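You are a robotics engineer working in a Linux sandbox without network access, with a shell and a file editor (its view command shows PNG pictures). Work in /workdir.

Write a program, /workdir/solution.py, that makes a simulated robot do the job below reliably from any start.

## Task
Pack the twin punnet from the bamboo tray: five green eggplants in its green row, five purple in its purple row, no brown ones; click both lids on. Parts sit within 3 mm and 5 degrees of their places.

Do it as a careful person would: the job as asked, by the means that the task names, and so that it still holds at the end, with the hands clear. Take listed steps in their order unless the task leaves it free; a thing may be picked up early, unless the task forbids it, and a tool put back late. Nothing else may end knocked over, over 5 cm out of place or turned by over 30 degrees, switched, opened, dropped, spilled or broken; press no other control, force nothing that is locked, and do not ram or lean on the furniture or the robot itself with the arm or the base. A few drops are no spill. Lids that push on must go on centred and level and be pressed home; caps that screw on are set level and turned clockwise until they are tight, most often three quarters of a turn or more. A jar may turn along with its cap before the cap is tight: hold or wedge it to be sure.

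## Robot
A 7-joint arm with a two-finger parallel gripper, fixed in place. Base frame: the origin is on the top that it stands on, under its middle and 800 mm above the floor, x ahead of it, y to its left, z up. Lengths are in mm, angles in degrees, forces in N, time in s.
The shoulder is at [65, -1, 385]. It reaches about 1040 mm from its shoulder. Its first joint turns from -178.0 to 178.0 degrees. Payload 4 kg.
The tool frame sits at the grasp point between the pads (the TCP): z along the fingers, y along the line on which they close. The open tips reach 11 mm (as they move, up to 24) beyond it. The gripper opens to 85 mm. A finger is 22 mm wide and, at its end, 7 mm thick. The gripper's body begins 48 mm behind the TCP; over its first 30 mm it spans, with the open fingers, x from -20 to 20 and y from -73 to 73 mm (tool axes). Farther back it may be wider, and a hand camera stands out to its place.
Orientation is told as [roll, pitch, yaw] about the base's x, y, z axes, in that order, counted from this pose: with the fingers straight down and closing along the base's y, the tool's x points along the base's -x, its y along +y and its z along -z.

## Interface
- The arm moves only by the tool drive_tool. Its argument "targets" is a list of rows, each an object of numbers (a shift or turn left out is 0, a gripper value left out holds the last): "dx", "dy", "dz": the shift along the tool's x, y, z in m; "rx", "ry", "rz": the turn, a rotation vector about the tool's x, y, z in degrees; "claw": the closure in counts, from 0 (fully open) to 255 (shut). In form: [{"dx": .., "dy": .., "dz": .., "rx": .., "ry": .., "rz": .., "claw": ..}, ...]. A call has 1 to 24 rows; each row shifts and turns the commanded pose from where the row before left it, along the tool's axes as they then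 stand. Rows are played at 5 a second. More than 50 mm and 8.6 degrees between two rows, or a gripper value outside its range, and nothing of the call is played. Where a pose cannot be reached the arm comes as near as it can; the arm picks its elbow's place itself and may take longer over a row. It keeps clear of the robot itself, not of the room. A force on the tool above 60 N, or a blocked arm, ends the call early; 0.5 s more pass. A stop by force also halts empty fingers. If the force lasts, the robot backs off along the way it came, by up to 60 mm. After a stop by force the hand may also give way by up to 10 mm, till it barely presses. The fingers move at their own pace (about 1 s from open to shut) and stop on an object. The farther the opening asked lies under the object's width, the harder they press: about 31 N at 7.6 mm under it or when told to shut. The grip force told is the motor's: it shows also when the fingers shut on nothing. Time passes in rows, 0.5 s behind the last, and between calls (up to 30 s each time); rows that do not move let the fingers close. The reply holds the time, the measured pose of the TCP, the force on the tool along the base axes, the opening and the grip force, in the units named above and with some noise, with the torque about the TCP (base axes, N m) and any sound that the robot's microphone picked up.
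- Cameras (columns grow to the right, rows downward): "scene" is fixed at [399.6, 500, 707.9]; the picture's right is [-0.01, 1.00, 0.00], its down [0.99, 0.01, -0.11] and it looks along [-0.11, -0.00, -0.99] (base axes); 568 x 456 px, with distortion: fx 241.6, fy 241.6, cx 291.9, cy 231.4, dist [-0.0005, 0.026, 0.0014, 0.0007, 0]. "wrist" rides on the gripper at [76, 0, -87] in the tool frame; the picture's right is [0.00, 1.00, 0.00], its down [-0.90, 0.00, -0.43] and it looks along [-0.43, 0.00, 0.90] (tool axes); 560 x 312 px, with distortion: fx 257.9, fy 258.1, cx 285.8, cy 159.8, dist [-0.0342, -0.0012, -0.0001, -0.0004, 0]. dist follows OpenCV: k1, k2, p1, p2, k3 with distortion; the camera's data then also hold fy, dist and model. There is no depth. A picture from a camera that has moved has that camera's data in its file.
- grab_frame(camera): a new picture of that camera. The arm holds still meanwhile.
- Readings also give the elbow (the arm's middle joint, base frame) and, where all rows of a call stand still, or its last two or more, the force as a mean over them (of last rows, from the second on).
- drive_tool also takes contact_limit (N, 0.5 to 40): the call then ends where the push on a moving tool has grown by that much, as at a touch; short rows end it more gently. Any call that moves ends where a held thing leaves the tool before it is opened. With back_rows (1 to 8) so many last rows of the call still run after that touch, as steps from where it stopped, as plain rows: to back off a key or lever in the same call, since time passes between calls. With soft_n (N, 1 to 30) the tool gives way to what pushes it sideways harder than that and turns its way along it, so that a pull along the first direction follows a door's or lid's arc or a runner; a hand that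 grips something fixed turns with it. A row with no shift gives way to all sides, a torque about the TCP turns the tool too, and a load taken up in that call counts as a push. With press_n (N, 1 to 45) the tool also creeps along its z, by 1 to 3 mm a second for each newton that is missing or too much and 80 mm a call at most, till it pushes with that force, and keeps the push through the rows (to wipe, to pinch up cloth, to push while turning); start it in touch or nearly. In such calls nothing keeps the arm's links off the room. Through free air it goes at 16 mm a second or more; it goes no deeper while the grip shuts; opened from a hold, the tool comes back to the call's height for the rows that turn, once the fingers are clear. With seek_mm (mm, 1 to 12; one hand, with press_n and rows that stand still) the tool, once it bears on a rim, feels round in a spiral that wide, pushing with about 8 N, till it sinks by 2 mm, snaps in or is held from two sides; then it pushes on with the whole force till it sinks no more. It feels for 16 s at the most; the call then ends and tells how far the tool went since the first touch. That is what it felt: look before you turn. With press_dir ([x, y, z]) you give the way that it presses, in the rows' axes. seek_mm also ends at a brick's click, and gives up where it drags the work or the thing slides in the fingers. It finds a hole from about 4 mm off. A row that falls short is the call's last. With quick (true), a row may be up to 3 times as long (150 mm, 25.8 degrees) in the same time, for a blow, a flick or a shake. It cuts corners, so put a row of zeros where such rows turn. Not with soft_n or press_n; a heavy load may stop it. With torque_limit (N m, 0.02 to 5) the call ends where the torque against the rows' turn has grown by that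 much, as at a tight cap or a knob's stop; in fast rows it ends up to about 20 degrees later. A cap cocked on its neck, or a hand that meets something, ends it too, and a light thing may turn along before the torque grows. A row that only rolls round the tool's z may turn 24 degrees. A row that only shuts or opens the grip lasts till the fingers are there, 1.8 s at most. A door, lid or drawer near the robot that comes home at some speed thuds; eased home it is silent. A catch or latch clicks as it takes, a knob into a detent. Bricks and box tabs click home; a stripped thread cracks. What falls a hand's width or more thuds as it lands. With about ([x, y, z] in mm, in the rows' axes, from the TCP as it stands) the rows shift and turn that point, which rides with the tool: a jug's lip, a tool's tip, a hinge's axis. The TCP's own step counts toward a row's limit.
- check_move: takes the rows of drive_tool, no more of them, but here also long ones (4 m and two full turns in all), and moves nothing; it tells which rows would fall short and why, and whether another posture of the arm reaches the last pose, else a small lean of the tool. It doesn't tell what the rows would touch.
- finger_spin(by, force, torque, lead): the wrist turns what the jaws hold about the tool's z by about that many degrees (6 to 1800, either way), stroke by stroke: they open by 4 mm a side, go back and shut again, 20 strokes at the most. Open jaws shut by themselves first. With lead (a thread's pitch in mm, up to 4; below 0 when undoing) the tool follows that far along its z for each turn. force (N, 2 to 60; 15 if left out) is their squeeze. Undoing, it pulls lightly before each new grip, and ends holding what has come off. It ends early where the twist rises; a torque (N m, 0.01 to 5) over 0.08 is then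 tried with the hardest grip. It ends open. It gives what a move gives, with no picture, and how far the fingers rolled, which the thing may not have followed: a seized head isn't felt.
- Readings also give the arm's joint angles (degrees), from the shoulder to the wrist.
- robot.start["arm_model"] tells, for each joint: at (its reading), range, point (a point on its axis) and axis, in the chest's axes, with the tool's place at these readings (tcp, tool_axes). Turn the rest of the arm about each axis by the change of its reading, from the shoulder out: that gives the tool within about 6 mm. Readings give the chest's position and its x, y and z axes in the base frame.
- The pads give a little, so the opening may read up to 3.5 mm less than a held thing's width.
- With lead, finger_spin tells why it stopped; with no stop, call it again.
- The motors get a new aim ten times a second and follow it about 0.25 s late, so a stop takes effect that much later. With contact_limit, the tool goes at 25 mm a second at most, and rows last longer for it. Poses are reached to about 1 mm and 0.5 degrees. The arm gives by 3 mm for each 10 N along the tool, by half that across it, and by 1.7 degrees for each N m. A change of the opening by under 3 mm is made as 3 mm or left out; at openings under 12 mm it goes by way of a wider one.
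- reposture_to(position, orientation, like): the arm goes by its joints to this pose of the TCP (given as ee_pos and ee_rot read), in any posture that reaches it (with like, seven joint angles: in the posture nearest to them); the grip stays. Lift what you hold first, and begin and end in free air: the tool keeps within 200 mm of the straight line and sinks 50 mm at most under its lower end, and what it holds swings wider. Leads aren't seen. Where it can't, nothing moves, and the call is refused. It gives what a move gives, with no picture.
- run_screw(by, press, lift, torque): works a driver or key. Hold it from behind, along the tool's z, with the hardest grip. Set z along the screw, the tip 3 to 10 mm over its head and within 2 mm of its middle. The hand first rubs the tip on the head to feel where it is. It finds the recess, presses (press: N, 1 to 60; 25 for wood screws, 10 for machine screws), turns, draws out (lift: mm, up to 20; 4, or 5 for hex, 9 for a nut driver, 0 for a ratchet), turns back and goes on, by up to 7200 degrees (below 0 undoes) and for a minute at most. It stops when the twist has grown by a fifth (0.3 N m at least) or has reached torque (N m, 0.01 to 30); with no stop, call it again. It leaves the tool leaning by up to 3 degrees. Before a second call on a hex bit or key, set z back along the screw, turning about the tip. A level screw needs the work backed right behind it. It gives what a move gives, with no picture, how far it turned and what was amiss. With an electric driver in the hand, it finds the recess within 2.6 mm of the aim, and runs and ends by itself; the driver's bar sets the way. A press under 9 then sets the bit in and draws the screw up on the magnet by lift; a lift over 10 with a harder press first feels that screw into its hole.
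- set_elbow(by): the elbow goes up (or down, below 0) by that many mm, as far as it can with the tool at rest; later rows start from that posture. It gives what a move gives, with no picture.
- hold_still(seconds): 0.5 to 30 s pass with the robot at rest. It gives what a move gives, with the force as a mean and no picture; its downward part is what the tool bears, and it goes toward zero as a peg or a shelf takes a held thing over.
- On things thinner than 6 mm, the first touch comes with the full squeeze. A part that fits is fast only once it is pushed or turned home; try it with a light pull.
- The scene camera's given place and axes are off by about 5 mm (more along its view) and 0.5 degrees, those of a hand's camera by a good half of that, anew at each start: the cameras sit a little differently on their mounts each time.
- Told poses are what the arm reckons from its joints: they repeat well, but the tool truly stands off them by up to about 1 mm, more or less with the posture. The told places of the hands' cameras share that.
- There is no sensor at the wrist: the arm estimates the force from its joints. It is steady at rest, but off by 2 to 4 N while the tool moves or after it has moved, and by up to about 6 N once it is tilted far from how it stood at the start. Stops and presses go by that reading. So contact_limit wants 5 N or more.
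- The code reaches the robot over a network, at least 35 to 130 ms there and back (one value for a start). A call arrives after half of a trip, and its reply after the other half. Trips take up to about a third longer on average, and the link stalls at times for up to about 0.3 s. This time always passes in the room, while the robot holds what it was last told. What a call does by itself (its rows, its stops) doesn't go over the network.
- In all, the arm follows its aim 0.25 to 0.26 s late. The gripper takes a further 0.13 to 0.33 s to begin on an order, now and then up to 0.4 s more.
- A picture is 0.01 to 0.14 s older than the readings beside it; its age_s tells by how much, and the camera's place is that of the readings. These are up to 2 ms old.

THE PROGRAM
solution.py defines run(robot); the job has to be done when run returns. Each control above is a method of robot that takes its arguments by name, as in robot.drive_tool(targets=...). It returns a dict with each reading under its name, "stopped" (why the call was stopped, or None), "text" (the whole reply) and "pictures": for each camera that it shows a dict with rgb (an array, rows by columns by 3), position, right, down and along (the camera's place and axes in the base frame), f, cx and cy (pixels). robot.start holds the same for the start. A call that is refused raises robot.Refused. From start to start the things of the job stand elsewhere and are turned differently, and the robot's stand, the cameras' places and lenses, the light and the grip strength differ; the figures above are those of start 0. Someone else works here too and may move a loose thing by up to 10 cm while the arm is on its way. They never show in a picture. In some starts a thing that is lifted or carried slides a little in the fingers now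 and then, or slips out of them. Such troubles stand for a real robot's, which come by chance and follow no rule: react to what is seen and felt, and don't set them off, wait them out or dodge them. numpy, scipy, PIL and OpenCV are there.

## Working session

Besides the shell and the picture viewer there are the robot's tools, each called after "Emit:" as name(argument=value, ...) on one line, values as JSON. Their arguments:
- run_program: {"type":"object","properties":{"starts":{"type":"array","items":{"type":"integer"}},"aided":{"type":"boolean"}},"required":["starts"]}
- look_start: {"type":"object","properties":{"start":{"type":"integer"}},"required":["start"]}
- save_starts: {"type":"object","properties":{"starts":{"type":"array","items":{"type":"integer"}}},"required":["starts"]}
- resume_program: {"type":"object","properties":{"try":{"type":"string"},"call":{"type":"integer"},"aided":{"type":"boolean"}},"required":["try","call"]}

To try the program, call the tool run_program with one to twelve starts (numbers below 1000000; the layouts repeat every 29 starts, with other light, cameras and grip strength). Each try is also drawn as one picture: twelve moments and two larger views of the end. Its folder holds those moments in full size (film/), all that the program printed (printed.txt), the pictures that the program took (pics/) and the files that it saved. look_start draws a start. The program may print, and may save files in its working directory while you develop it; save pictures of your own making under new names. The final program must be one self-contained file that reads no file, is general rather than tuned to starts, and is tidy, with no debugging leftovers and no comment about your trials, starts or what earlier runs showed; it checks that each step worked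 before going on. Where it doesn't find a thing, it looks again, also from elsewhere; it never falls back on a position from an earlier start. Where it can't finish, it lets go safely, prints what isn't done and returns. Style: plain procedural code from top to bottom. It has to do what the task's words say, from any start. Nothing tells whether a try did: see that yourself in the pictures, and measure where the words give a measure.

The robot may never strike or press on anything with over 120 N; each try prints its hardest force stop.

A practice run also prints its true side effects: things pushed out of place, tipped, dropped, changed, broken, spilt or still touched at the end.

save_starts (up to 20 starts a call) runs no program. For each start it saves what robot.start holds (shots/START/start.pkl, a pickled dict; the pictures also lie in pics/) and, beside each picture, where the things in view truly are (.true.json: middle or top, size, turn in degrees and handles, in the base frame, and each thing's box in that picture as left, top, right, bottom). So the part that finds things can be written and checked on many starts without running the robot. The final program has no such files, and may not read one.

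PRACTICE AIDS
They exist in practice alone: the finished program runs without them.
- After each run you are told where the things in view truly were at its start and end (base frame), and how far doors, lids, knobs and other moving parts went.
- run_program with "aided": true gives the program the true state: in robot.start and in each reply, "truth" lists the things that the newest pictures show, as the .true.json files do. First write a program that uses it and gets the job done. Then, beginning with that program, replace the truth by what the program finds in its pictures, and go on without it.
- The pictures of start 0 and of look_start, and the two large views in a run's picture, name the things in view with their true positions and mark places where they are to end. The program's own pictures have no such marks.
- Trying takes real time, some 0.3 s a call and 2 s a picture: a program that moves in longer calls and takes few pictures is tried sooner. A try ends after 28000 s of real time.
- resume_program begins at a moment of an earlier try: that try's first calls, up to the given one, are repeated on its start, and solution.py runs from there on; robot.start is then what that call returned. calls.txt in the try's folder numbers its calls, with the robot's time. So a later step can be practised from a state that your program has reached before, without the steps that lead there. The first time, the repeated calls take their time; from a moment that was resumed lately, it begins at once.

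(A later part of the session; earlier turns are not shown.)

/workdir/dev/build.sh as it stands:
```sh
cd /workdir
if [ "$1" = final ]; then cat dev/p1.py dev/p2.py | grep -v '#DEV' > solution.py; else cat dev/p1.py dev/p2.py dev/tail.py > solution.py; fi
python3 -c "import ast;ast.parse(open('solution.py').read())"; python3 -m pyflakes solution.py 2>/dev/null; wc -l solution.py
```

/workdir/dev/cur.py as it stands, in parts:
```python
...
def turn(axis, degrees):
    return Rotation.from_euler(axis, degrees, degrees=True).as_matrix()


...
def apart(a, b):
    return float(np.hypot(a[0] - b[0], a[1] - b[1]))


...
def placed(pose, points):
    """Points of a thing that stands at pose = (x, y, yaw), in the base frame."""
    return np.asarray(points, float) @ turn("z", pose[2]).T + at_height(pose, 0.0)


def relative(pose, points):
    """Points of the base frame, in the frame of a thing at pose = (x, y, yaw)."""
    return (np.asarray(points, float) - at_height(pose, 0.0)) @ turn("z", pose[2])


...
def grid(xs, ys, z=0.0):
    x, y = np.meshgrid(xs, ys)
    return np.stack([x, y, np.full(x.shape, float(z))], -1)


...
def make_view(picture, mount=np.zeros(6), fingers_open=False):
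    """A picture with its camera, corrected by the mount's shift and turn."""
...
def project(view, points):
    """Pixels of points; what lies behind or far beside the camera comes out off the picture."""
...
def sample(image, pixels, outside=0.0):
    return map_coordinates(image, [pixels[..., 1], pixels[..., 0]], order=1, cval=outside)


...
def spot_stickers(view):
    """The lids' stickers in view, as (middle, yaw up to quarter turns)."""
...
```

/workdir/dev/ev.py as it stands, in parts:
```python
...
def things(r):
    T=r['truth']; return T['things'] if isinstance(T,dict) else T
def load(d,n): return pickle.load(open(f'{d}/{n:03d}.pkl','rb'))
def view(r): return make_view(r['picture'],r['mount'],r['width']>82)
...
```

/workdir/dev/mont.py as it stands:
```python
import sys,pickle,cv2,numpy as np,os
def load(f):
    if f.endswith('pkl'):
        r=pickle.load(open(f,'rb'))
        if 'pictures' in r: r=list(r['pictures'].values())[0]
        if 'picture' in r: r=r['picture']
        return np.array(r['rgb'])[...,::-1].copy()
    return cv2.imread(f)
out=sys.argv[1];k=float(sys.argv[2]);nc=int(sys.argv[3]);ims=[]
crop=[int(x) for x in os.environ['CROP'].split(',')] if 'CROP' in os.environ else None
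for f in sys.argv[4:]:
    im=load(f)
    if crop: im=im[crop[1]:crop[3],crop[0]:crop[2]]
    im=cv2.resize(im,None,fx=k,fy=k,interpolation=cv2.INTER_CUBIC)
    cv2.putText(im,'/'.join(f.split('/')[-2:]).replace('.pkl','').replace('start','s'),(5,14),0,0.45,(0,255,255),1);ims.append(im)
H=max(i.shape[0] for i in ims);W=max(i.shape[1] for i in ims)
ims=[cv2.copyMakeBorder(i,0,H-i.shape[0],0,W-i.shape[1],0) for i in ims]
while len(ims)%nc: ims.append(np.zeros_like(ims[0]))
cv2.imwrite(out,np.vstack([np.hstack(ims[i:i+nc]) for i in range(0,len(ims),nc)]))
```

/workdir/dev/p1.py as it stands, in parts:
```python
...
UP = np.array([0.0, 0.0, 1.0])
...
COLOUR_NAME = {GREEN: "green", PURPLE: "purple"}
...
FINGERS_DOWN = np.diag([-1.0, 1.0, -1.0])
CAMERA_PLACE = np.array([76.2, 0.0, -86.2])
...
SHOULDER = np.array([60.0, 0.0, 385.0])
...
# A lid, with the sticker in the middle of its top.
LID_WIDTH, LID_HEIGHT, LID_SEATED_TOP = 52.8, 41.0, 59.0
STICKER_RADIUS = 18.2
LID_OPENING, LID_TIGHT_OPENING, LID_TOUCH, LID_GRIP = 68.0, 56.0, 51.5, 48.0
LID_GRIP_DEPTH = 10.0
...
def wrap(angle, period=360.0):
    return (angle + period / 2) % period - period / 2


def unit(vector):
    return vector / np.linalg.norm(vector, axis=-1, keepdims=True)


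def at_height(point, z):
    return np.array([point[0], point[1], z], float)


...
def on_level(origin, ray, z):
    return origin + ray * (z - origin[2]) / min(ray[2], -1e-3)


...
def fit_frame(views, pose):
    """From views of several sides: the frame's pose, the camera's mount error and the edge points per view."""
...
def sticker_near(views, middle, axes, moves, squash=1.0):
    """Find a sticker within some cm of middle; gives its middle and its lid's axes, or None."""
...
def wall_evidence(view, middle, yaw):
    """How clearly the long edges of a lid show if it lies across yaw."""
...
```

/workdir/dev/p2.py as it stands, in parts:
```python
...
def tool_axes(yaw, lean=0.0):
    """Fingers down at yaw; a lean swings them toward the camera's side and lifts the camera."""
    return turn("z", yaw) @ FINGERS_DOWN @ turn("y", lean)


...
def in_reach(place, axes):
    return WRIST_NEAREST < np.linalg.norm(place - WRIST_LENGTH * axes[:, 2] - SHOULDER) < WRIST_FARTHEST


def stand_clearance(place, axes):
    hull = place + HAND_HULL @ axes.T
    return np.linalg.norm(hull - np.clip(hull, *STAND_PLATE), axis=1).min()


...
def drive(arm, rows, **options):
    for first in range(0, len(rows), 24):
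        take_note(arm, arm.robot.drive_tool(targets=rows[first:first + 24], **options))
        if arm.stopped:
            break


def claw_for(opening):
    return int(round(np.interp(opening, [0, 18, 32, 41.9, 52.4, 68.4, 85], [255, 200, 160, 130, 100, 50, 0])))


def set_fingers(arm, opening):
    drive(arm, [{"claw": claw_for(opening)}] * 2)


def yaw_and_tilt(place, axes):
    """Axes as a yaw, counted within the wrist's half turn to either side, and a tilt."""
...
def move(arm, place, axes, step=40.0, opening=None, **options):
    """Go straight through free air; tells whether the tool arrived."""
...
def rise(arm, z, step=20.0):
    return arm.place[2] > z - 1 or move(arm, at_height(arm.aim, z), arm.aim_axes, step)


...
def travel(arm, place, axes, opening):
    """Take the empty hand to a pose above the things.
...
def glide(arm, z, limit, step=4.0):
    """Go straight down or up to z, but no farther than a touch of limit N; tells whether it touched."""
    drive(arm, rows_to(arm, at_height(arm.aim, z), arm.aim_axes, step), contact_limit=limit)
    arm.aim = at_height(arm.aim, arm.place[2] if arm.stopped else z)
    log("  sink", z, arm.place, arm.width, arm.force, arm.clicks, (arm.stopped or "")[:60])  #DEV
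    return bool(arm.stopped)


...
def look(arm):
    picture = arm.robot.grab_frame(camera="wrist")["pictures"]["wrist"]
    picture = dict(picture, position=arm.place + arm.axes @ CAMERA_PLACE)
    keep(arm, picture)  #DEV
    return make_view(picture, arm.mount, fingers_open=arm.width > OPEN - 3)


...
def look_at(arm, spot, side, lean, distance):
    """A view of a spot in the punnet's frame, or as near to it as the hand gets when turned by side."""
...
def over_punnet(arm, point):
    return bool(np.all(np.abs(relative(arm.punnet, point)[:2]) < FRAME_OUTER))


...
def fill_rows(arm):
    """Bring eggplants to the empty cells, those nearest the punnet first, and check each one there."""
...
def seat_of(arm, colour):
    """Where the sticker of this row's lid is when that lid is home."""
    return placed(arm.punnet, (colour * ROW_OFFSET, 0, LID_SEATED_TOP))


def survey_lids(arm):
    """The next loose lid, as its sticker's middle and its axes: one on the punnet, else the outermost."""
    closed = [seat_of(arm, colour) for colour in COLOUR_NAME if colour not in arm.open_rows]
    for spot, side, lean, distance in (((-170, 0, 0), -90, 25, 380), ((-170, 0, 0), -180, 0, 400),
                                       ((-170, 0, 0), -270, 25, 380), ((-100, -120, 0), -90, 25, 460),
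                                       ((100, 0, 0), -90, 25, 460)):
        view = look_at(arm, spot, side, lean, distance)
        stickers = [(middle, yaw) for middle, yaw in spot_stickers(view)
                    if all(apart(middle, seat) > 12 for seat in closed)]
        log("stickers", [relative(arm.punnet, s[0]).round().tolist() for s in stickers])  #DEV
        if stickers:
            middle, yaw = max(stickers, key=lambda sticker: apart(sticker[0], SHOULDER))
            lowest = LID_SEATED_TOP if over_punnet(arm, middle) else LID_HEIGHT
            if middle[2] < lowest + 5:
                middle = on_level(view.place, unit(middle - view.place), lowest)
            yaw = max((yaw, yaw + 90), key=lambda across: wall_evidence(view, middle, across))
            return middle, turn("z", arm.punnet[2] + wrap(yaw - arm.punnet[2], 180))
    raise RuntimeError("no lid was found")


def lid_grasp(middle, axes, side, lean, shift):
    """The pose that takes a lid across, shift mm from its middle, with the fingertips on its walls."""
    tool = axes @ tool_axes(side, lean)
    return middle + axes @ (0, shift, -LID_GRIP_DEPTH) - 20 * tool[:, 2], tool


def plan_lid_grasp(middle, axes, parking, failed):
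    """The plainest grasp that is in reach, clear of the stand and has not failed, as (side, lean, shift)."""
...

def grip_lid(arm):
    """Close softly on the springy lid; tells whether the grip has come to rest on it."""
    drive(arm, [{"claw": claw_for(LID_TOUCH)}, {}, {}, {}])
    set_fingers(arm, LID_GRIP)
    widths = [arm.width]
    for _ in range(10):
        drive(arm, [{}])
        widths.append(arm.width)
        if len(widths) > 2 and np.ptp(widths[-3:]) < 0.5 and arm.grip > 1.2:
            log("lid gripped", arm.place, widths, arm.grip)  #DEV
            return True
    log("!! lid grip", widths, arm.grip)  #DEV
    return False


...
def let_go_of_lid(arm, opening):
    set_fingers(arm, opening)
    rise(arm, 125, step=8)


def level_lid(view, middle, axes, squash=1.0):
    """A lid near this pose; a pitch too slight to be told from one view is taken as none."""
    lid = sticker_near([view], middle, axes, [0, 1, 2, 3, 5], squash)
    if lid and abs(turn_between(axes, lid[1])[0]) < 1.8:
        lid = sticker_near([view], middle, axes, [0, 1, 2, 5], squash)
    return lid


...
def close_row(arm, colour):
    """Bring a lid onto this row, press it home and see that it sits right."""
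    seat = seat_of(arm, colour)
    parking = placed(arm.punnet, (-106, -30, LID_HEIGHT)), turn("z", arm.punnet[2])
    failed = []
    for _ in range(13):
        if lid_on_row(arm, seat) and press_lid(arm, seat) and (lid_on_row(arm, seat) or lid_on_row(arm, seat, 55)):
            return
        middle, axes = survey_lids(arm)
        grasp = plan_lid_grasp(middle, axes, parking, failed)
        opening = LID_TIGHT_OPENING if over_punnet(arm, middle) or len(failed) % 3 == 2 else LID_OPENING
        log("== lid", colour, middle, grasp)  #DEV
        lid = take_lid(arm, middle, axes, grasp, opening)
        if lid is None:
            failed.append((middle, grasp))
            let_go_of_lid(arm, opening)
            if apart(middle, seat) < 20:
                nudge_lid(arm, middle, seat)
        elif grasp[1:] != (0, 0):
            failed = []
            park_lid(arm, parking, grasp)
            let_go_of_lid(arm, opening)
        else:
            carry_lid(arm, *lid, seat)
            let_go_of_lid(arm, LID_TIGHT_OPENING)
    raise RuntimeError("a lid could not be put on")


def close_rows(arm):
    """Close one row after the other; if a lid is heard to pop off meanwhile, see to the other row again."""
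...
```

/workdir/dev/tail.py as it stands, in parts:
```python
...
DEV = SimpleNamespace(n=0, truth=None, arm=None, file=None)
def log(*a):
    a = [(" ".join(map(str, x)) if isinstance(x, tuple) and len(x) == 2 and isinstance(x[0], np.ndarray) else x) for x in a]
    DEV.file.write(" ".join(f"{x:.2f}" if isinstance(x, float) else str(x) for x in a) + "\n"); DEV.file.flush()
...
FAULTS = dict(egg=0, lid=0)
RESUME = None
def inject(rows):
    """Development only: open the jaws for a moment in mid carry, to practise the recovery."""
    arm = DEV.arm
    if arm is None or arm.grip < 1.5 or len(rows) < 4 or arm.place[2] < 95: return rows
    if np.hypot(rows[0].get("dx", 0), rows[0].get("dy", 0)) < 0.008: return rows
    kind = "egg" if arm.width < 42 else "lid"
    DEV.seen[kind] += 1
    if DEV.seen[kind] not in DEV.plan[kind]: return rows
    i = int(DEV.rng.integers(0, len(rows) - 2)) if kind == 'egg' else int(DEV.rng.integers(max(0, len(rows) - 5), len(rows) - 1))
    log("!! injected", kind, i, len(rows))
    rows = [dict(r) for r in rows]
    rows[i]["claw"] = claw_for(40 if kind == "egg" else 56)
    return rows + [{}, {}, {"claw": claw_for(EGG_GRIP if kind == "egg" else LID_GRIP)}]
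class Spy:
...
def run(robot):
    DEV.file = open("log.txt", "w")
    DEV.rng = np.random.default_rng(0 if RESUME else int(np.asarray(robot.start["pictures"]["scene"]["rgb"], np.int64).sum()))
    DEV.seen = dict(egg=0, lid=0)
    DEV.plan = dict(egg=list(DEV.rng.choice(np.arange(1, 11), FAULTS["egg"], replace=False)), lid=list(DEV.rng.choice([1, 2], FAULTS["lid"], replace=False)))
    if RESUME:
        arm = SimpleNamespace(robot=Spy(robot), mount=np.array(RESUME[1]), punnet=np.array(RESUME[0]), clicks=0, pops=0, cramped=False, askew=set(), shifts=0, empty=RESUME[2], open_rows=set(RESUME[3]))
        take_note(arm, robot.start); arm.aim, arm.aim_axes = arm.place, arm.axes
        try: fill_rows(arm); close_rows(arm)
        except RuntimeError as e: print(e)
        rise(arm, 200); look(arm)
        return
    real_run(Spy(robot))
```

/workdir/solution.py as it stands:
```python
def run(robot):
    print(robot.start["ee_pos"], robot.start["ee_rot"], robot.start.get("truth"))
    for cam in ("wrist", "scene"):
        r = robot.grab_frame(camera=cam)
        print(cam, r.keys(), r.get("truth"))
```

```bash
cd /workdir; for d in runs/*; do if [ -f $d/log.txt ]; then i=$(grep -c "injected" $d/log.txt); l=$(grep -c "left the tool" $d/log.txt); ll=$(grep -c "lid lost" $d/log.txt); el=$(grep -c "egg lost" $d/log.txt); il=$(grep -c "injected lid" $d/log.txt); if [ $((i+l+ll+el)) -gt 0 ]; then echo $(basename $d) inj $i injlid $il left $l lidlost $ll egglost $el $(head -c 60 $d/printed.txt | head -1); fi; fi; done; echo; ls -d runs/*/log.txt | wc -l; grep -l "== lid" runs/*/log.txt | wc -l
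```

```text
014_start109 inj 0 injlid 0 left 1 lidlost 1 egglost 0
014_start111 inj 0 injlid 0 left 1 lidlost 1 egglost 0 Stopped: no lid was found
015_start112 inj 0 injlid 0 left 1 lidlost 1 egglost 0
016_start119 inj 1 injlid 0 left 0 lidlost 0 egglost 1 Stopped: an eggplant could not be brought to its cell
016_start120 inj 2 injlid 1 left 0 lidlost 1 egglost 2 Stopped: a lid could not be put on
016_start121 inj 2 injlid 1 left 0 lidlost 1 egglost 7
016_start122 inj 2 injlid 1 left 0 lidlost 1 egglost 1 Stopped: no lid was found
016_start123 inj 2 injlid 1 left 0 lidlost 1 egglost 1 Stopped: a lid could not be put on
016_start124 inj 1 injlid 0 left 0 lidlost 0 egglost 1 Stopped: no more eggplants of the right colour were found
020_start119 inj 2 injlid 1 left 0 lidlost 1 egglost 6
020_start120 inj 1 injlid 0 left 0 lidlost 0 egglost 4 Stopped: no more eggplants of the right colour were found
020_start122 inj 2 injlid 1 left 0 lidlost 1 egglost 5
020_start124 inj 2 injlid 1 left 0 lidlost 1 egglost 2
020_start125 inj 2 injlid 1 left 0 lidlost 1 egglost 6 Stopped: no lid was found
020_start126 inj 2 injlid 1 left 1 lidlost 2 egglost 6
021_start120 inj 2 injlid 1 left 0 lidlost 1 egglost 2 Stopped: no lid was found
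021_start126 inj 2 injlid 1 left 0 lidlost 1 egglost 14 Stopped: a lid could not be put on
021_start127 inj 2 injlid 1 left 0 lidlost 1 egglost 6 Stopped: no lid was found
021_start128 inj 2 injlid 1 left 0 lidlost 1 egglost 3
021_start129 inj 2 injlid 1 left 1 lidlost 1 egglost 8
021_start130 inj 1 injlid 0 left 0 lidlost 0 egglost 6 Stopped: no more eggplants of the right colour were found
025_start133 inj 0 injlid 0 left 1 lidlost 0 egglost 0
029_start152 inj 0 injlid 0 left 1 lidlost 0 egglost 0
030_start161 inj 0 injlid 0 left 1 lidlost 0 egglost 0
030_start163 inj 0 injlid 0 left 1 lidlost 0 egglost 0
034_start194 inj 0 injlid 0 left 1 lidlost 0 egglost 1
035_start170 inj 3 injlid 0 left 0 lidlost 0 egglost 14
035_start177 inj 3 injlid 0 left 0 lidlost 0 egglost 25 Stopped: an eggplant could not be brought to its cell
035_start178 inj 3 injlid 0 left 0 lidlost 0 egglost 11 Not done: 1 of the eggplants could not be set straight in th
035_start179 inj 3 injlid 0 left 0 lidlost 0 egglost 14
035_start180 inj 3 injlid 0 left 1 lidlost 0 egglost 22 Not done: 1 of the eggplants could not be set straight in th
035_start194 inj 3 injlid 0 left 0 lidlost 0 egglost 18
036_start177 inj 3 injlid 0 left 0 lidlost 0 egglost 3
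036_start178 inj 3 injlid 0 left 0 lidlost 0 egglost 3
036_start179 inj 3 injlid 0 left 0 lidlost 0 egglost 3
036_start180 inj 3 injlid 0 left 0 lidlost 0 egglost 3

104
95
```

```bash
cd /workdir; for d in 014_start109 014_start111 015_start112 020_start126 021_start129 025_start133 029_start152 030_start161 030_start163; do echo "=== $d"; grep -B3 -A1 "left the tool" runs/$d/log.txt | cut -c1-150 | grep -v "  pic"; done; python3 - <<'E'
import sys,glob,pickle
sys.path.insert(0,'dev')
from ev import *
for d in sorted(glob.glob('runs/*')):
    seen=set()
    try: L=open(d+'/log.txt').read()
    except: continue
    if 'lid lost' not in L: continue
    for f in sorted(glob.glob(d+'/*.pkl'))[-40:]:
        r=pickle.load(open(f,'rb'))
        if not r.get('truth'): continue
        for t in things(r):
            if 'lid' in t['name'] and t['tilt']>6: seen.add((tuple(t['centre']),t['tilt']))
    print(d,list(seen)[:4])
E
```

```text
=== 014_start109
  sink 51.00 [276.7 345.4  50.7] 68.00 [-0.3 -2.  -0.4] 0 
lid gripped [276.6 345.5  50.5] 50.50 2.00
  move [277.  345.5 122. ] [ -0.1  -0.2 -10.1] [-0.  -0.1 -0.2] 47.50 [-1.2 -0.6 -2. ] stopped in row 5: the held thing left the tool; the commanded p
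  move [277.  345.5 122. ] [-0.  -0.2  0.1] [ 0.1 -0.  -0.2] 47.50 [ 0.5 -0.9 -1. ] None
=== 014_start111
lid gripped [294.4 230.7  52.2] 48.70 2.90
  move [294.8 230.4 122. ] [-0.5  0.1  0.1] [-0.   0.1  0.1] 48.40 [ 3.5  0.3 -2.5] None
  move [400.6 354.5 120.2] [-22.9 -26.5   0. ] [ 0.3  0.1 -0.5] 47.30 [ 1.  -0.8 -1.2] stopped in row 8: the held thing left the tool; the commanded p
  move [400.6 354.5 120.2] [0.2 0.  0.1] [ 0.2  0.1 -0. ] 47.30 [ 2.4 -0.8 -1.4] None
=== 015_start112
  move [401.  354.4 120. ] [-0.   0.2 -0.2] [-0.1 -0.2  0.1] 45.50 [-1.  -2.1 -0.5] None
lid held 50 [ 0.2 -0.  49.9] [-0.2 -0.1 -0.1] 45.50 8.50
  move [401.  354.4  92. ] [-0.5  0.1 -0.2] [0.3 0.1 0.1] 45.90 [ 0.2 -1.1 -1.7] stopped in row 3: the held thing left the tool; the commanded pose is
  move [401.  354.4  92. ] [-0.6 -0.  -0.4] [0.4 0.1 0.1] 45.90 [ 0.3 -1.1 -1.6] None
=== 020_start126
  sink 84.10 [367.6 386.7  84.1] 55.50 [ 0.9 -3.2  3.5] 1 
lid gripped [368.9 388.4  86.4] [48.4, 48.4, 48.4] 3.10
  move [368.  387.1 136.4] [  0.   -0.3 -12.7] [-0.1 -0.   0.1] 47.60 [ 0.4 -2.1  0.9] stopped in row 3: the held thing left the tool; the commanded p
  move [368.  387.1 136.4] [-0.4 -0.   0.2] [ 0.1 -0.   0.1] 47.60 [-0.4 -2.9 -0.6] None
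=== 021_start129
gripped [656. 411.  23.] [656.2 410.9  43.7] 32.00 7.20
  move [656.2 411.1 100. ] [-0.5  0.3 -0.4] [0.1 0.1 0.1] 32.00 [-0.7 -1.7  0.9] None
  move [405.6 419.9 100. ] [104.8  -3.7  -0.3] [-1.8 -0.2 41.9] 27.50 [-0.8 -0.4 -1.3] stopped in row 9: the held thing left the tool; the commanded p
  move [405.6 419.9 100. ] [-0.5  0.4  0.2] [ 0.2 -0.2 -0. ] 27.50 [-1.5 -0.3  0.6] None
=== 025_start133
  move [364.9 318.4  91.7] [-0.2 -0.2 -0.6] [ 0.2  0.1 -0.1] 20.40 [ 0.9 -0.9  0.8] None
  ## heard: snap
  sink 67.70 [365.8 319.   83.2] 19.60 [-0.1 -1.   4.1] 1 stopped in row 10: the force on the tool changed by as much 
  move [364.8 318.4 100. ] [ 0.5  0.6 -9.1] [-0.  -0.1  0.1] 20.70 [ 0.9 -0.5  0. ] stopped in row 1: the held thing left the tool; the commanded pose
  move [364.8 318.4 100. ] [-0.2 -0.1  0.5] [-0.  -0.1  0.1] 20.70 [ 1.3 -0.9  0.9] None
=== 029_start152
lid gripped [270.6 124.8  50.4] [48.3, 48.3, 48.3] 3.30
  move [270.9 124.7  54.4] [-0.2  0.3 -0.8] [-0.1  0.1 -0.1] 48.30 [-1.7  0.4  0.2] None J [ 28  47   5 144  42 -12  65]
  move [255.6 164.8  54.9] [-0.1  0.2  0.2] [-0.4 -0.1 -0. ] 49.70 [-0.6  0.1 -0.3] stopped in row 10: the held thing left the tool; the commanded pos
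  move [255.6 164.8  54.9] [ 0.1 -0.   0.6] [-0.  -0.1  0.1] 50.80 [-0.8  0.2 -0.6] stopped in row 2: the force on the tool changed by as much as was 
=== 030_start161
  move [265.  -44.2  55.1] [ 0.1 -0.4  0.3] [-0.3 -0.2 -0.1] 48.40 [-2.9  2.6 -0.7] None J [-42  51  -9 143  69  -9  62]
  move [397.  -70.   53.8] [ 0.3 -0.2  0.6] [-0.   0.1 -0.2] 48.40 [-1.5 -0.2 -0.8] None J [-59  64 -47 118  52  30  70]
  sink 49.79 [397.2 -70.1  50.7] 48.40 [-2.3 -0.2  1.1] 1 stopped in row 2: the held thing left the tool; the commande
  move [397.1 -70.1 125. ] [-0.2 -0.2  0. ] [-0.   0.1 -0.2] 68.50 [-2.1  1.9  0.6] None J [-64  57 -57 118  43  39  74]
=== 030_start163
  move [320.7 275.8  91.7] [-0.1  0.3  0.1] [ 0.1 -0.1  0. ] 20.70 [ 1.2  0.5 -0.7] None J [ 25  47 -30 119  51  28  40]
  ## heard: snap
  sink 67.70 [321.7 276.   83.5] 20.00 [ 1.3 -0.3  4.2] 2 stopped in row 11: the force on the tool changed by as much 
  move [320.7 275.9 100. ] [-0.5  0.1 -8.7] [-0.1 -0.1  0.1] 20.00 [ 1.   0.1 -1.3] stopped in row 1: the held thing left the tool; the commanded pose
  move [320.7 275.9 100. ] [-0.3 -0.2  0.1] [-0.1 -0.2  0.2] 20.00 [ 0.3 -0.7 -1.8] None J [ 25  46 -31 119  50  29  41]
runs/014_start109 []
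runs/014_start111 []
runs/015_start112 []
runs/016_start120 [((314.0, 291.0, 35.0), 51), ((277.0, 258.0, 27.0), 90)]
runs/016_start121 [((396.0, 350.0, 42.0), 9)]
runs/016_start122 [((267.0, 232.0, 21.0), 180)]
runs/016_start123 [((248.0, 188.0, 21.0), 180), ((247.0, 189.0, 21.0), 180), ((247.0, 189.0, 20.0), 180), ((213.0, 119.0, 25.0), 163)]
runs/020_start119 [((448.0, 392.0, 45.0), 9), ((447.0, 391.0, 45.0), 9)]
runs/020_start122 [((355.0, 302.0, 46.0), 9), ((355.0, 302.0, 45.0), 9)]
runs/020_start124 []
runs/020_start125 []
runs/020_start126 [((364.0, 384.0, 46.0), 9), ((363.0, 384.0, 46.0), 9)]
runs/021_start120 []
runs/021_start126 [((361.0, 386.0, 43.0), 8)]
runs/021_start127 []
runs/021_start128 []
runs/021_start129 []
```

```bash
cd /workdir; python3 - <<'E'
import re,subprocess,glob
F=[]
for d in ['014_start111','016_start120','016_start122','016_start123','020_start125','021_start120','021_start127','021_start126']:
    L=open(f'runs/{d}/log.txt').read().splitlines()
    i=[k for k,l in enumerate(L) if 'lid lost' in l][0]
    n=None; got=[]
    for l in L[i:]:
        m=re.match(r'  pic (\d+)',l)
        if m: n=int(m[1])
        if l.startswith('stickers') or l.startswith('lids'): got.append(n)
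    print(d,got[:6], L[i-3][:100])
    F.append(f'runs/{d}/{(got[0] if got else n):03d}.pkl')
subprocess.run(['python3','dev/mont.py','dev/a.png','0.8','3']+F)
E
```

```text
014_start111 [64, 67, 75, 76, 77, 78]   move [400.6 354.5 120.2] [-22.9 -26.5   0. ] [ 0.3  0.1 -0.5] 47.30 [ 1.  -0.8 -1.2] stopped in ro
016_start120 [116, 119, 122, 125, 128, 131] !! injected lid 0 10
016_start122 [101, 102, 103, 104, 105] !! injected lid 4 7
016_start123 [79, 82, 86, 90, 94, 98] !! injected lid 0 8
020_start125 [100, 101, 102, 103, 104] !! injected lid 2 5
021_start120 [105, 106, 107, 108, 109] !! injected lid 0 4
021_start127 [108, 109, 110, 111, 112] !! injected lid 1 4
021_start126 [136, 140, 144, 148, 152, 156] !! injected lid 7 9
```

View /workdir/dev/a.png

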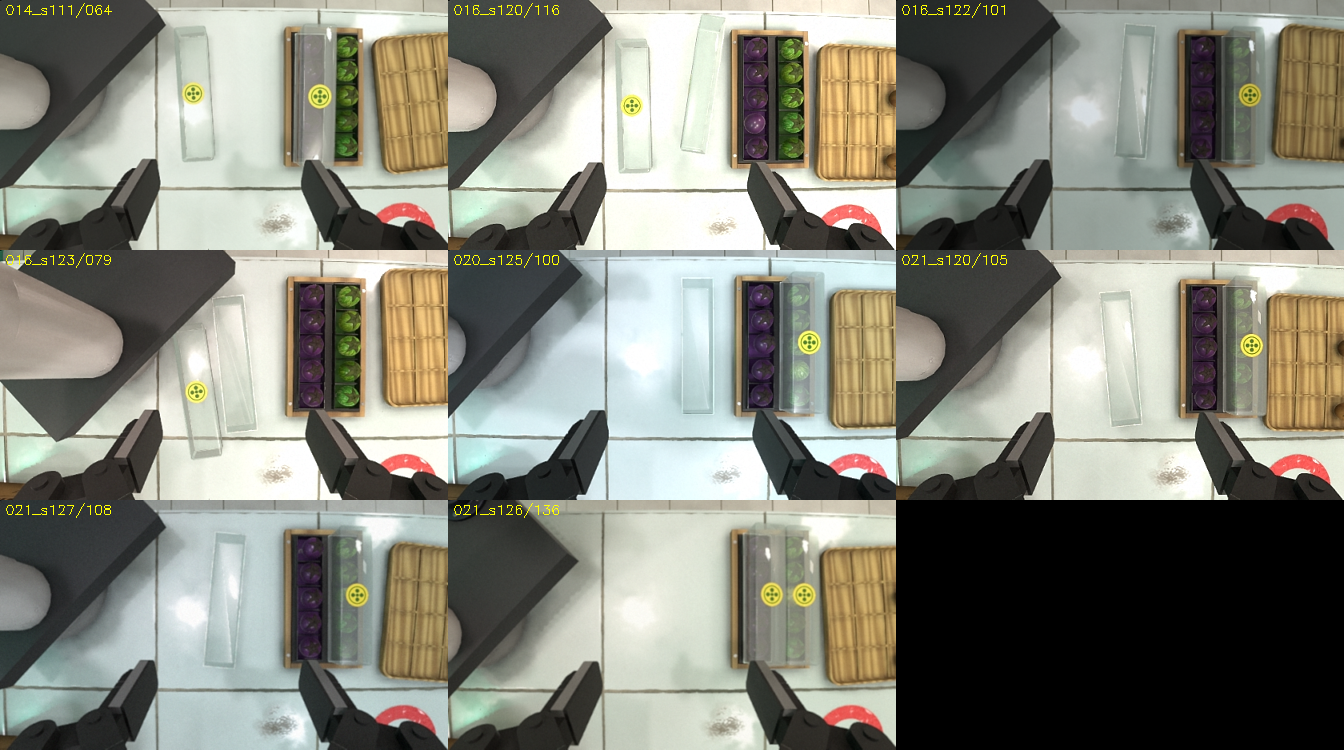

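```bash
cd /workdir; python3 - <<'E'
import sys,glob,pickle,json
sys.path.insert(0,'dev')
from ev import *
r=load('runs/016_start122',101)
for t in things(r):
    if 'lid' in t['name']: print(t)
for n in range(114,122):
    r=load('runs/016_start120',n)
    print(n,r['ee'][0],[(t['centre'],t['yaw'],t['tilt']) for t in things(r) if 'lid' in t['name']])
r=load('runs/016_start123',79);print([(t['centre'],t['yaw'],t['tilt']) for t in things(r) if 'lid' in t['name']])
E
grep -n "pic 11[4-9]" runs/016_start120/log.txt | cut -c1-60
python3 dev/mont.py dev/a.png 0.8 3 runs/016_start120/{114,115,116,117,118,119,120,121,122}.pkl
```

```text
{'name': 'punnet lid', 'centre': [401.0, 355.0, 39.0], 'size': [53.0, 223.0, 41.0], 'yaw': -135.0, 'tilt': 0, 'foot_top_z': [18.0, 59.0]}
{'name': 'punnet lid', 'centre': [267.0, 232.0, 21.0], 'size': [53.0, 223.0, 41.0], 'yaw': 41.0, 'tilt': 180, 'foot_top_z': [0.0, 41.0]}
114 [401.3 353.7 119.5] [([277.0, 258.0, 27.0], -144.0, 90), ([219.0, 152.0, 21.0], -133.0, 0)]
115 [401.4 353.9 133.5] [([277.0, 258.0, 27.0], -144.0, 90), ([219.0, 152.0, 21.0], -133.0, 0)]
116 [317.5 154.4 266.7] [([277.0, 258.0, 27.0], -144.0, 90), ([219.0, 152.0, 21.0], -133.0, 0)]
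117 [224.3 146.4  94.5] [([277.0, 258.0, 27.0], -144.0, 90), ([219.0, 152.0, 21.0], -133.0, 0)]
118 [224.2 147.   50.5] [([277.0, 258.0, 27.0], -144.0, 90), ([219.0, 152.0, 21.0], -133.0, 0)]
119 [316.7 153.1 265.7] [([314.0, 291.0, 35.0], -136.0, 51), ([305.0, 216.0, 21.0], -137.0, 0)]
120 [301.7 282.4  96.1] [([314.0, 291.0, 35.0], -136.0, 51), ([305.0, 216.0, 21.0], -137.0, 0)]
121 [346.3 241.9 121. ] [([314.0, 291.0, 35.0], -136.0, 51), ([305.0, 216.0, 21.0], -137.0, 0)]
[]
518:  pic 114 call 437 [('ant', [400.0, 355.0, 31.0], -165.0
522:  pic 115 call 441 [('ant', [400.0, 355.0, 31.0], -165.0
525:  pic 116 call 443 
530:  pic 117 call 446 [('lid', [219.0, 152.0, 21.0], -133.0
536:  pic 118 call 450 [('lid', [219.0, 152.0, 21.0], -133.0
545:  pic 119 call 459 
```

View /workdir/dev/a.png

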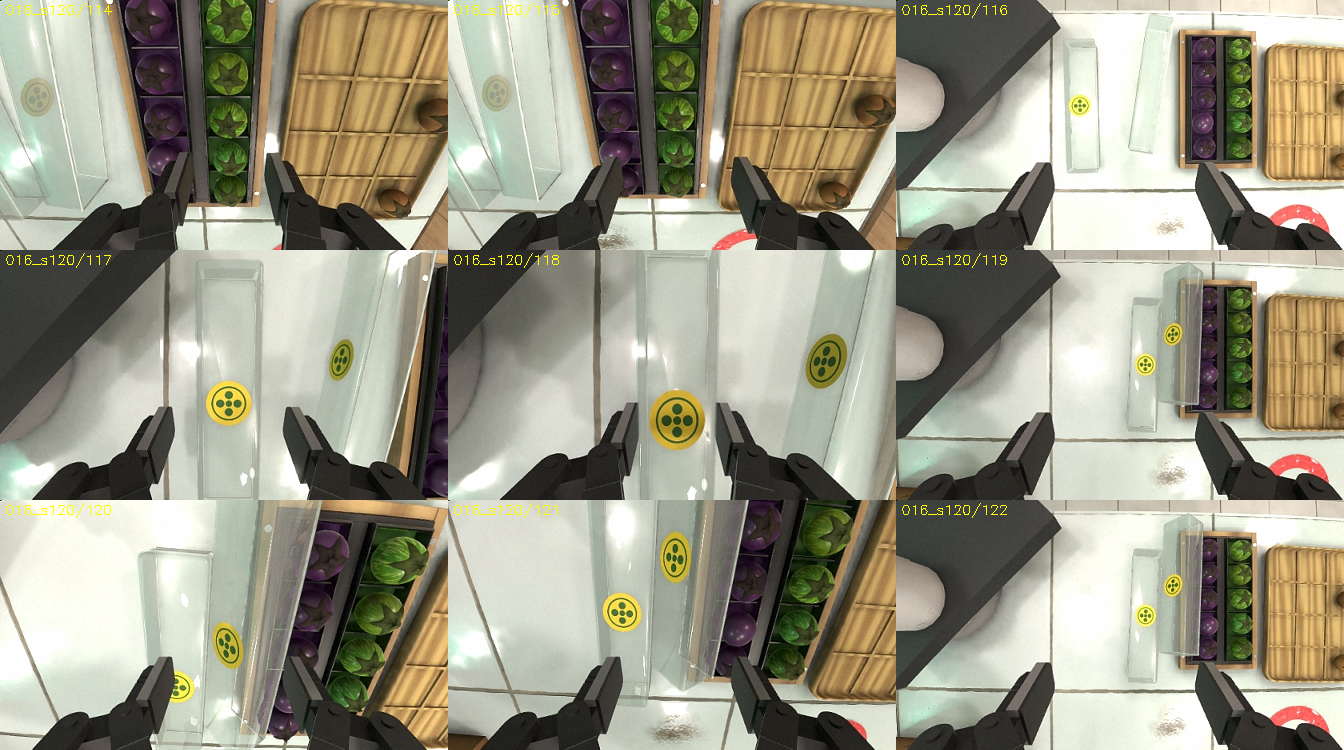

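```bash
cd /workdir; cat > dev/tip1.py <<'E'
import sys,glob,json,time,re
sys.path.insert(0,'/workdir/dev')
from ev import *
LID_LENGTH=223.0

def pale_slopes(view, ground):
    """How the shade changes along x and y of this level grid, where only the pale table lies behind it."""
    pixels = project(view, ground)
    grey, warmth = sample(view.shades[1], pixels), sample(view.shades[0] - view.shades[2], pixels)
    seen = sample(view.free, pixels) > 0.99
    pale = seen & (grey > np.percentile(grey[seen], 70) - 0.35) & (warmth < np.median(warmth[seen]) + 0.15)
    pale = cv2.erode(pale.astype(np.uint8), np.ones((5, 5), np.uint8))
    return np.stack(np.gradient(grey)[::-1], -1) * pale[..., None]

def spot_tipped_lid(views, centre, radius, upright, full=False):
    span = np.arange(-radius, radius + 1, 2.0)
    patch = grid(*[np.arange(-120, 121, 2.0)] * 2)
    found = []
    for width, height in ((LID_WIDTH, LID_HEIGHT), (LID_HEIGHT, LID_WIDTH)):
        ground = grid(centre[0] + span, centre[1] + span, height)
        slopes = np.array([pale_slopes(view, ground) for view in views])
        free = np.all([np.linalg.norm((ground - middle)[..., :2], axis=-1) > 35 for middle in upright], axis=0)
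        for yaw in range(0, 180, 2):
            steep = np.abs(slopes @ turn("z", yaw)[:2, :2])
            edges = np.clip((steep - steep[..., ::-1]) / SC, 0, 1).mean(0)
            local, half = relative((0, 0, yaw), patch), (width / 2, LID_LENGTH / 2)
            score = 1.0
            for axis in (0, 1):
                for side in (-1, 1):
                    line = np.exp(-((local[..., axis] - side * half[axis]) / 2.5) ** 2) * (np.abs(local[..., 1 - axis]) < half[1 - axis])
                    score = score * (0.05 + cv2.filter2D(edges[..., axis], -1, line / line.sum(), borderType=cv2.BORDER_CONSTANT))
            score = (score * free) ** 0.25
            found.append((score.max(), ground.reshape(-1, 3)[score.argmax()], yaw))
    if full: return found
    return max(found, key=lambda lid: lid[0])
SC=0.015
def pic(f):
    j=json.load(open(f[:-4]+'.json')); j['rgb']=cv2.imread(f)[...,::-1].copy(); return j
def cases():
    for d,ns in [('016_start120',[116]),('016_start122',[101,102,103]),('016_start123',[79]),('020_start125',[100,101,102]),('021_start120',[105,106,107]),('021_start127',[108,109,110])]:
        R=[load('/workdir/runs/'+d,n) for n in ns]
        yield d,[view(r) for r in R],R[0]['punnet']
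    yield '196',[make_view(pic(f'/workdir/runs/038_start196/pics/{n}_wrist.png'),fingers_open=True) for n in (312,315,317)],np.array([379,403.5,45])
def one(c):
    d,V,P=c
    up=[s[0] for s in spot_stickers(V[0])]
    o=''
    for k in sorted({1,len(V)}):
        t=time.time();F=spot_tipped_lid(V[:k],placed(P,(-100,0,0)),260,up,True)
        b=max(F,key=lambda f:f[0]); other=max([f for f in F if f[1][2]!=b[1][2]],key=lambda f:f[0])
        far=max([f for f in F if apart(f[1],b[1])>30],key=lambda f:f[0])
        o+=f'{d} views {k}: {b[0]:.2f} {b[1]} {b[2]} | other class {other[0]:.2f} | elsewhere {far[0]:.2f} {far[1]} {time.time()-t:.1f}s\n'
    return o
if __name__=='__main__':
    from multiprocessing import Pool
    with Pool(4) as p: print(''.join(p.map(one,list(cases()))))
E
OMP_NUM_THREADS=1 python3 dev/tip1.py
```

```text
016_start120 views 1: 0.77 [274.6 257.3  52.8] 36 | other class 0.55 | elsewhere 0.49 [198.6 183.3  52.8] 6.1s
016_start122 views 1: 0.81 [258.4 237.5  52.8] 42 | other class 0.73 | elsewhere 0.68 [296.4 237.5  41. ] 6.6s
016_start122 views 3: 0.70 [268.4 233.5  41. ] 40 | other class 0.58 | elsewhere 0.40 [298.4 241.5  52.8] 7.6s
016_start123 views 1: 0.68 [213.8 120.9  41. ] 50 | other class 0.60 | elsewhere 0.57 [201.8  92.9  52.8] 6.5s
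020_start125 views 1: 0.75 [317.6 267.3  41. ] 46 | other class 0.74 | elsewhere 0.40 [299.6 407.3  52.8] 6.7s
020_start125 views 3: 0.73 [317.6 267.3  41. ] 46 | other class 0.58 | elsewhere 0.31 [315.6 393.3  52.8] 7.3s
021_start120 views 1: 0.72 [270.6 195.4  41. ] 50 | other class 0.65 | elsewhere 0.49 [246.6 221.4  52.8] 5.8s
021_start120 views 3: 0.72 [270.6 195.4  41. ] 50 | other class 0.56 | elsewhere 0.37 [254.6 169.4  52.8] 5.2s
021_start127 views 1: 0.69 [258.3 203.9  41. ] 40 | other class 0.67 | elsewhere 0.49 [294.3 237.9  41. ] 6.7s
021_start127 views 3: 0.68 [260.3 203.9  41. ] 40 | other class 0.55 | elsewhere 0.36 [272.3 263.9  52.8] 4.6s
196 views 1: 0.71 [284.3 282.8  41. ] 64 | other class 0.68 | elsewhere 0.47 [250.3 302.8  52.8] 4.5s
196 views 3: 0.68 [288.3 286.8  41. ] 64 | other class 0.55 | elsewhere 0.38 [274.3 342.8  52.8] 3.6s
```

```bash
cd /workdir; python3 - <<'E'
p=open('dev/p1.py').read()
p=p.replace("LID_WIDTH, LID_HEIGHT, LID_SEATED_TOP = 52.8, 41.0, 59.0","LID_WIDTH, LID_LENGTH, LID_HEIGHT, LID_SEATED_TOP = 52.8, 223.0, 41.0, 59.0")
p=p.replace("LID_OPENING, LID_TIGHT_OPENING, LID_TOUCH, LID_GRIP = 68.0, 56.0, 51.5, 48.0","LID_OPENING, LID_TIGHT_OPENING = 68.0, 56.0\nLID_TOUCH, LID_SQUEEZE = 1.3, 4.8")
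p+='''

def pale_slopes(view, ground):
    """How the shade changes along x and y of this level grid, wherever only the pale table shows."""
    pixels = project(view, ground)
    grey, warmth = sample(view.shades[1], pixels), sample(view.shades[0] - view.shades[2], pixels)
    seen = sample(view.free, pixels) > 0.99
    pale = seen & (grey > np.percentile(grey[seen], 70) - 0.35) & (warmth < np.median(warmth[seen]) + 0.15)
    pale = cv2.erode(pale.astype(np.uint8), np.ones((5, 5), np.uint8))
    return np.stack(np.gradient(grey)[::-1], -1) * pale[..., None]


def spot_tipped_lid(views, centre, stickers):
    """A lid on its back or side, from the four edges of its upper face, as (middle, yaw), or None."""
    span = np.arange(-260, 261, 2.0)
    patch = grid(*[np.arange(-120, 121, 2.0)] * 2)
    best_score, best = 0.57, None
    for width, height in ((LID_WIDTH, LID_HEIGHT), (LID_HEIGHT, LID_WIDTH)):
        ground = grid(centre[0] + span, centre[1] + span, height)
        slopes = np.array([pale_slopes(view, ground) for view in views])
        bare = np.all([np.linalg.norm((ground - middle)[..., :2], axis=-1) > 35 for middle in stickers], axis=0)
        half = (width / 2, LID_LENGTH / 2)
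        for yaw in range(0, 180, 2):
            steep = np.abs(slopes @ turn("z", yaw)[:2, :2])
            edges = np.clip((steep - steep[..., ::-1]) / 0.015, 0, 1).mean(0)
            local = relative((0, 0, yaw), patch)
            lines = [(axis, np.exp(-((local[..., axis] - side * half[axis]) / 2.5) ** 2)
                      * (np.abs(local[..., 1 - axis]) < half[1 - axis])) for axis in (0, 1) for side in (-1, 1)]
            shown = [cv2.filter2D(edges[..., axis], -1, line / line.sum()) + 0.05 for axis, line in lines]
            score = bare * np.prod(shown, axis=0) ** 0.25
            if score.max() > best_score:
                best_score, best = score.max(), (ground.reshape(-1, 3)[score.argmax()], yaw)
    log("tipped", best_score, best)  #DEV
    return best
'''
open('dev/p1.py','w').write(p)

p=open('dev/p2.py').read()
a=p.index("def survey_lids(arm):"); b=p.index("def lid_grasp(")
p=p[:a]+'''def along_rows(arm, yaw):
    """A lid's axes at this yaw, taking as its front the end that points along the punnet's rows."""
    return turn("z", arm.punnet[2] + wrap(yaw - arm.punnet[2], 180))


def upright_lid(arm, view, middle, yaw):
    """The pose of the lid that bears this sticker."""
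    lowest = LID_SEATED_TOP if over_punnet(arm, middle) else LID_HEIGHT
    if middle[2] < lowest + 5:
        middle = on_level(view.place, unit(middle - view.place), lowest)
    return middle, along_rows(arm, max((yaw, yaw + 90), key=lambda across: wall_evidence(view, middle, across)))


def survey_lids(arm):
    """The next loose lid: one that is tipped over, else one on the punnet, else the outermost.

    Returns the middle of its upper face, its axes and whether it is tipped over.
    """
    closed = [seat_of(arm, colour) for colour in COLOUR_NAME if colour not in arm.open_rows]
    views, seen = [], []
    for outlook in (((-170, 0, 0), -90, 25, 380), ((-170, 0, 0), -180, 0, 400), ((-170, 0, 0), -270, 25, 380),
                    ((-100, -120, 0), -90, 25, 460), ((100, 0, 0), -90, 25, 460)):
        views.append(look_at(arm, *outlook))
        lids = [upright_lid(arm, views[-1], middle, yaw) for middle, yaw in spot_stickers(views[-1])
                if all(apart(middle, seat) > 12 for seat in closed)]
        log("stickers", [relative(arm.punnet, s[0]).round().tolist() for s in lids])  #DEV
        seen += lids
        if len(lids) < len(arm.open_rows):
            if len(views) < 3:
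                continue
            tipped = spot_tipped_lid(views[-3:], placed(arm.punnet, (-100, 0, 0)), [lid[0] for lid in seen])
            if tipped:
                return tipped[0], along_rows(arm, tipped[1]), True
        if seen:
            return *max(lids or seen, key=lambda lid: apart(lid[0], SHOULDER)), False
    raise RuntimeError("no lid was found")


'''+p[b:]
p=p.replace('''def grip_lid(arm):
    """Close softly on the springy lid; tells whether the grip has come to rest on it."""
    drive(arm, [{"claw": claw_for(LID_TOUCH)}, {}, {}, {}])
    set_fingers(arm, LID_GRIP)
''','''def grip_lid(arm, width=LID_WIDTH):
    """Close softly on the springy lid; tells whether the grip has come to rest on it."""
    drive(arm, [{"claw": claw_for(width - LID_TOUCH)}, {}, {}, {}])
    set_fingers(arm, width - LID_SQUEEZE)
''')
a=p.index("def level_lid(")
p=p[:a]+'''def swivel_lid(arm, place, axes):
    """Lift the gripped lid, swing it round in the air and set it down with the hand at this pose.

    The hand then draws back and straightens up. Tells whether the lid stayed in it all the way.
    """
    rise(arm, LID_LENGTH / 2 + 70)
    kept = move(arm, at_height(place, LID_LENGTH / 2 + 70), axes) and move(arm, place + 12 * UP, axes, step=20)
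    glide(arm, place[2] - 2, 7, step=2)
    kept = kept and arm.grip > 1.2
    log("swivelled", kept, arm.width, arm.grip)  #DEV
    look(arm)  #DEV
    set_fingers(arm, LID_OPENING)
    move(arm, arm.aim - 60 * axes[:, 2], axes, step=10)
    rise(arm, LID_LENGTH + 70, step=40)
    move(arm, arm.aim, tool_axes(yaw_and_tilt(arm.aim, axes)[0]))
    return kept


def stand_lid_up(arm, middle, axes, opening):
    """Stand a tipped lid on its end where it lies, its top facing along that place; tells whether that worked."""
    on_side = middle[2] > LID_HEIGHT + 5
    for level in (axes, axes @ turn("z", 180)):
        outward = -np.sign(level[:, 0] @ (middle - SHOULDER))
        stood = level @ turn("z", 90 * outward * on_side) @ turn("x", -90)
        place, tool = lid_grasp(middle, level, -90, 45, 0)
        goal = lid_grasp(at_height(middle, LID_LENGTH / 2) + middle[2] / 2 * stood[:, 2], stood, -90, 45, 0)
        if all(in_reach(*pose) and stand_clearance(*pose) > 10 for pose in ((place, tool), goal)):
            break
    else:
        raise RuntimeError("a tipped lid lies out of reach")
    if travel(arm, place + 110 * UP, tool, opening) and move(arm, place + 25 * UP, tool, step=25):
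        look(arm)  #DEV
        if not glide(arm, place[2], 9, step=3) and grip_lid(arm, LID_HEIGHT if on_side else LID_WIDTH):
            return swivel_lid(arm, *goal)
    let_go_of_lid(arm, opening)
    return False


def lay_lid_down(arm, foot, axes):
    """Take a standing lid from the side that bears its sticker, and lay it down with that side up."""
    for level in (axes, axes @ turn("z", 180)):
        stood = level @ turn("x", 90)
        middle = at_height(foot, LID_LENGTH / 2) + LID_HEIGHT / 2 * stood[:, 2]
        place, tool = lid_grasp(middle, stood, -270, 45, 0)
        hover = place - 70 * tool[:, 2]
        if not (travel(arm, at_height(hover, LID_LENGTH + 70), tool, LID_OPENING) and move(arm, hover, tool)):
            return
        lid = sticker_near([look(arm)], middle, stood, [0, 1, 2])
        log("standing", lid and (lid[0] - middle) @ stood)  #DEV
        if lid and np.linalg.norm(lid[0] - middle) < 20:
            place = lid_grasp(at_height(lid[0], LID_LENGTH / 2), stood, -270, 45, 0)[0]
            if move(arm, place, tool, step=10) and grip_lid(arm):
                swivel_lid(arm, *lid_grasp(at_height(foot, LID_HEIGHT), level, -270, 45, 0))
                return
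            move(arm, hover, tool, step=10, opening=LID_OPENING)
        rise(arm, LID_LENGTH + 70, step=40)


'''+p[a:]
old=p[p.index("        middle, axes = survey_lids(arm)"):p.index("        log(\"== lid\"")]
p=p.replace(old,'''        middle, axes, tipped = survey_lids(arm)
        opening = LID_TIGHT_OPENING if over_punnet(arm, middle) or len(failed) % 3 == 2 else LID_OPENING
        if tipped:
            log("== tipped", middle, axes[:, 0])  #DEV
            if stand_lid_up(arm, middle, axes, opening):
                lay_lid_down(arm, middle, axes)
            else:
                failed.append((middle, None))
            continue
        grasp = plan_lid_grasp(middle, axes, parking, failed)
''')
open('dev/p2.py','w').write(p)
t=open('dev/tail.py').read()
t=t.replace("else LID_GRIP)","else LID_WIDTH - LID_SQUEEZE)")
t=t.replace("RESUME = None","RESUME = ([379.2,403.6,45.0],[0,0,0,0,0,0],{1:[],-1:[]},[-1])")
open('dev/tail.py','w').write(t)
E
python3 - <<'E'
import sys; sys.path.insert(0,'/workdir/dev')
from tip1 import *
F=sorted(glob.glob('/workdir/runs/038_start196/pics/*_wrist.png'))[1:9]
V=[]
for f in F:
    p=pic(f); V.append(make_view(p,fingers_open=True))
print(fit_frame(V,np.array([379,403.5,45])))
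# told place against nominal place
p=pic('/workdir/runs/038_start196/pics/000_wrist.png'); print(p['position'])
E
grep -h "^punnet" runs/036_start*/log.txt | head -4; sh dev/build.sh
```

```text
(array([378.9, 401.5,  44.8]), array([ 3. , -1. ,  0.7, -0.3, -0.2,  0.5]), np.float64(110.375))
[-21.0, 494.2, 342.1]
punnet [414.4 367.6  45.2] [-0.2  2.2 -2.6  0.1  0.1 -0.1] 112.75
punnet [378.8 331.9  45.1] [-0.5  2.   1.6  0.2  0.4 -0.2] 112.38
punnet [378.9 332.5  44.9] [ 0.6 -1.6 -2.  -0.   0.2  0. ] 114.12
punnet [379. 332.  45.] [ 0.8 -0.4 -1.3 -0.  -0.   0.2] 122.75
1354 solution.py
```

```bash
cd /workdir; python3 - <<'E'
import sys; sys.path.insert(0,'/workdir/dev')
import builtins; builtins.log=print
from tip1 import *
A=turn("xyz",[0.2,24.6,-45.2])@FINGERS_DOWN
p=pic('/workdir/runs/038_start196/pics/312_wrist.png')
off=(np.array(p['position'])-[316.1,224.8,266.6])@A
C=np.array([p['right'],p['down'],p['along']]).T
d=(A@(CAMERA_PLACE-off))@C
print(off,d)
V=[]
for f in sorted(glob.glob('/workdir/runs/038_start196/pics/*_wrist.png'))[1:9]:
    p=pic(f); C=np.array([p['right'],p['down'],p['along']]).T; p['position']=p['position']+C@d; V.append(make_view(p,fingers_open=True))
P,m,s=fit_frame(V,np.array([379,403.5,45])); print(P.round(2).tolist(),m.round(2).tolist())
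import re
t=open('dev/tail.py').read()
t=re.sub(r"RESUME = .*",f"RESUME = ({P.round(2).tolist()},{m.round(2).tolist()},{{1:[],-1:[]}},[-1])",t,1)
t=t.replace("try: fill_rows(arm); close_rows(arm)","try: fill_rows(arm); close_rows(arm)")
open('dev/tail.py','w').write(t)
E
sh dev/build.sh
```

```text
[ 75.9  -0.7 -86.5] [ 0.7 -0.4  0.1]
[378.91, 401.55, 44.84] [2.23, -0.57, 0.63, -0.33, -0.17, 0.52]
1354 solution.py<stdin>:16: DeprecationWarning: 'count' is passed as positional argument
```

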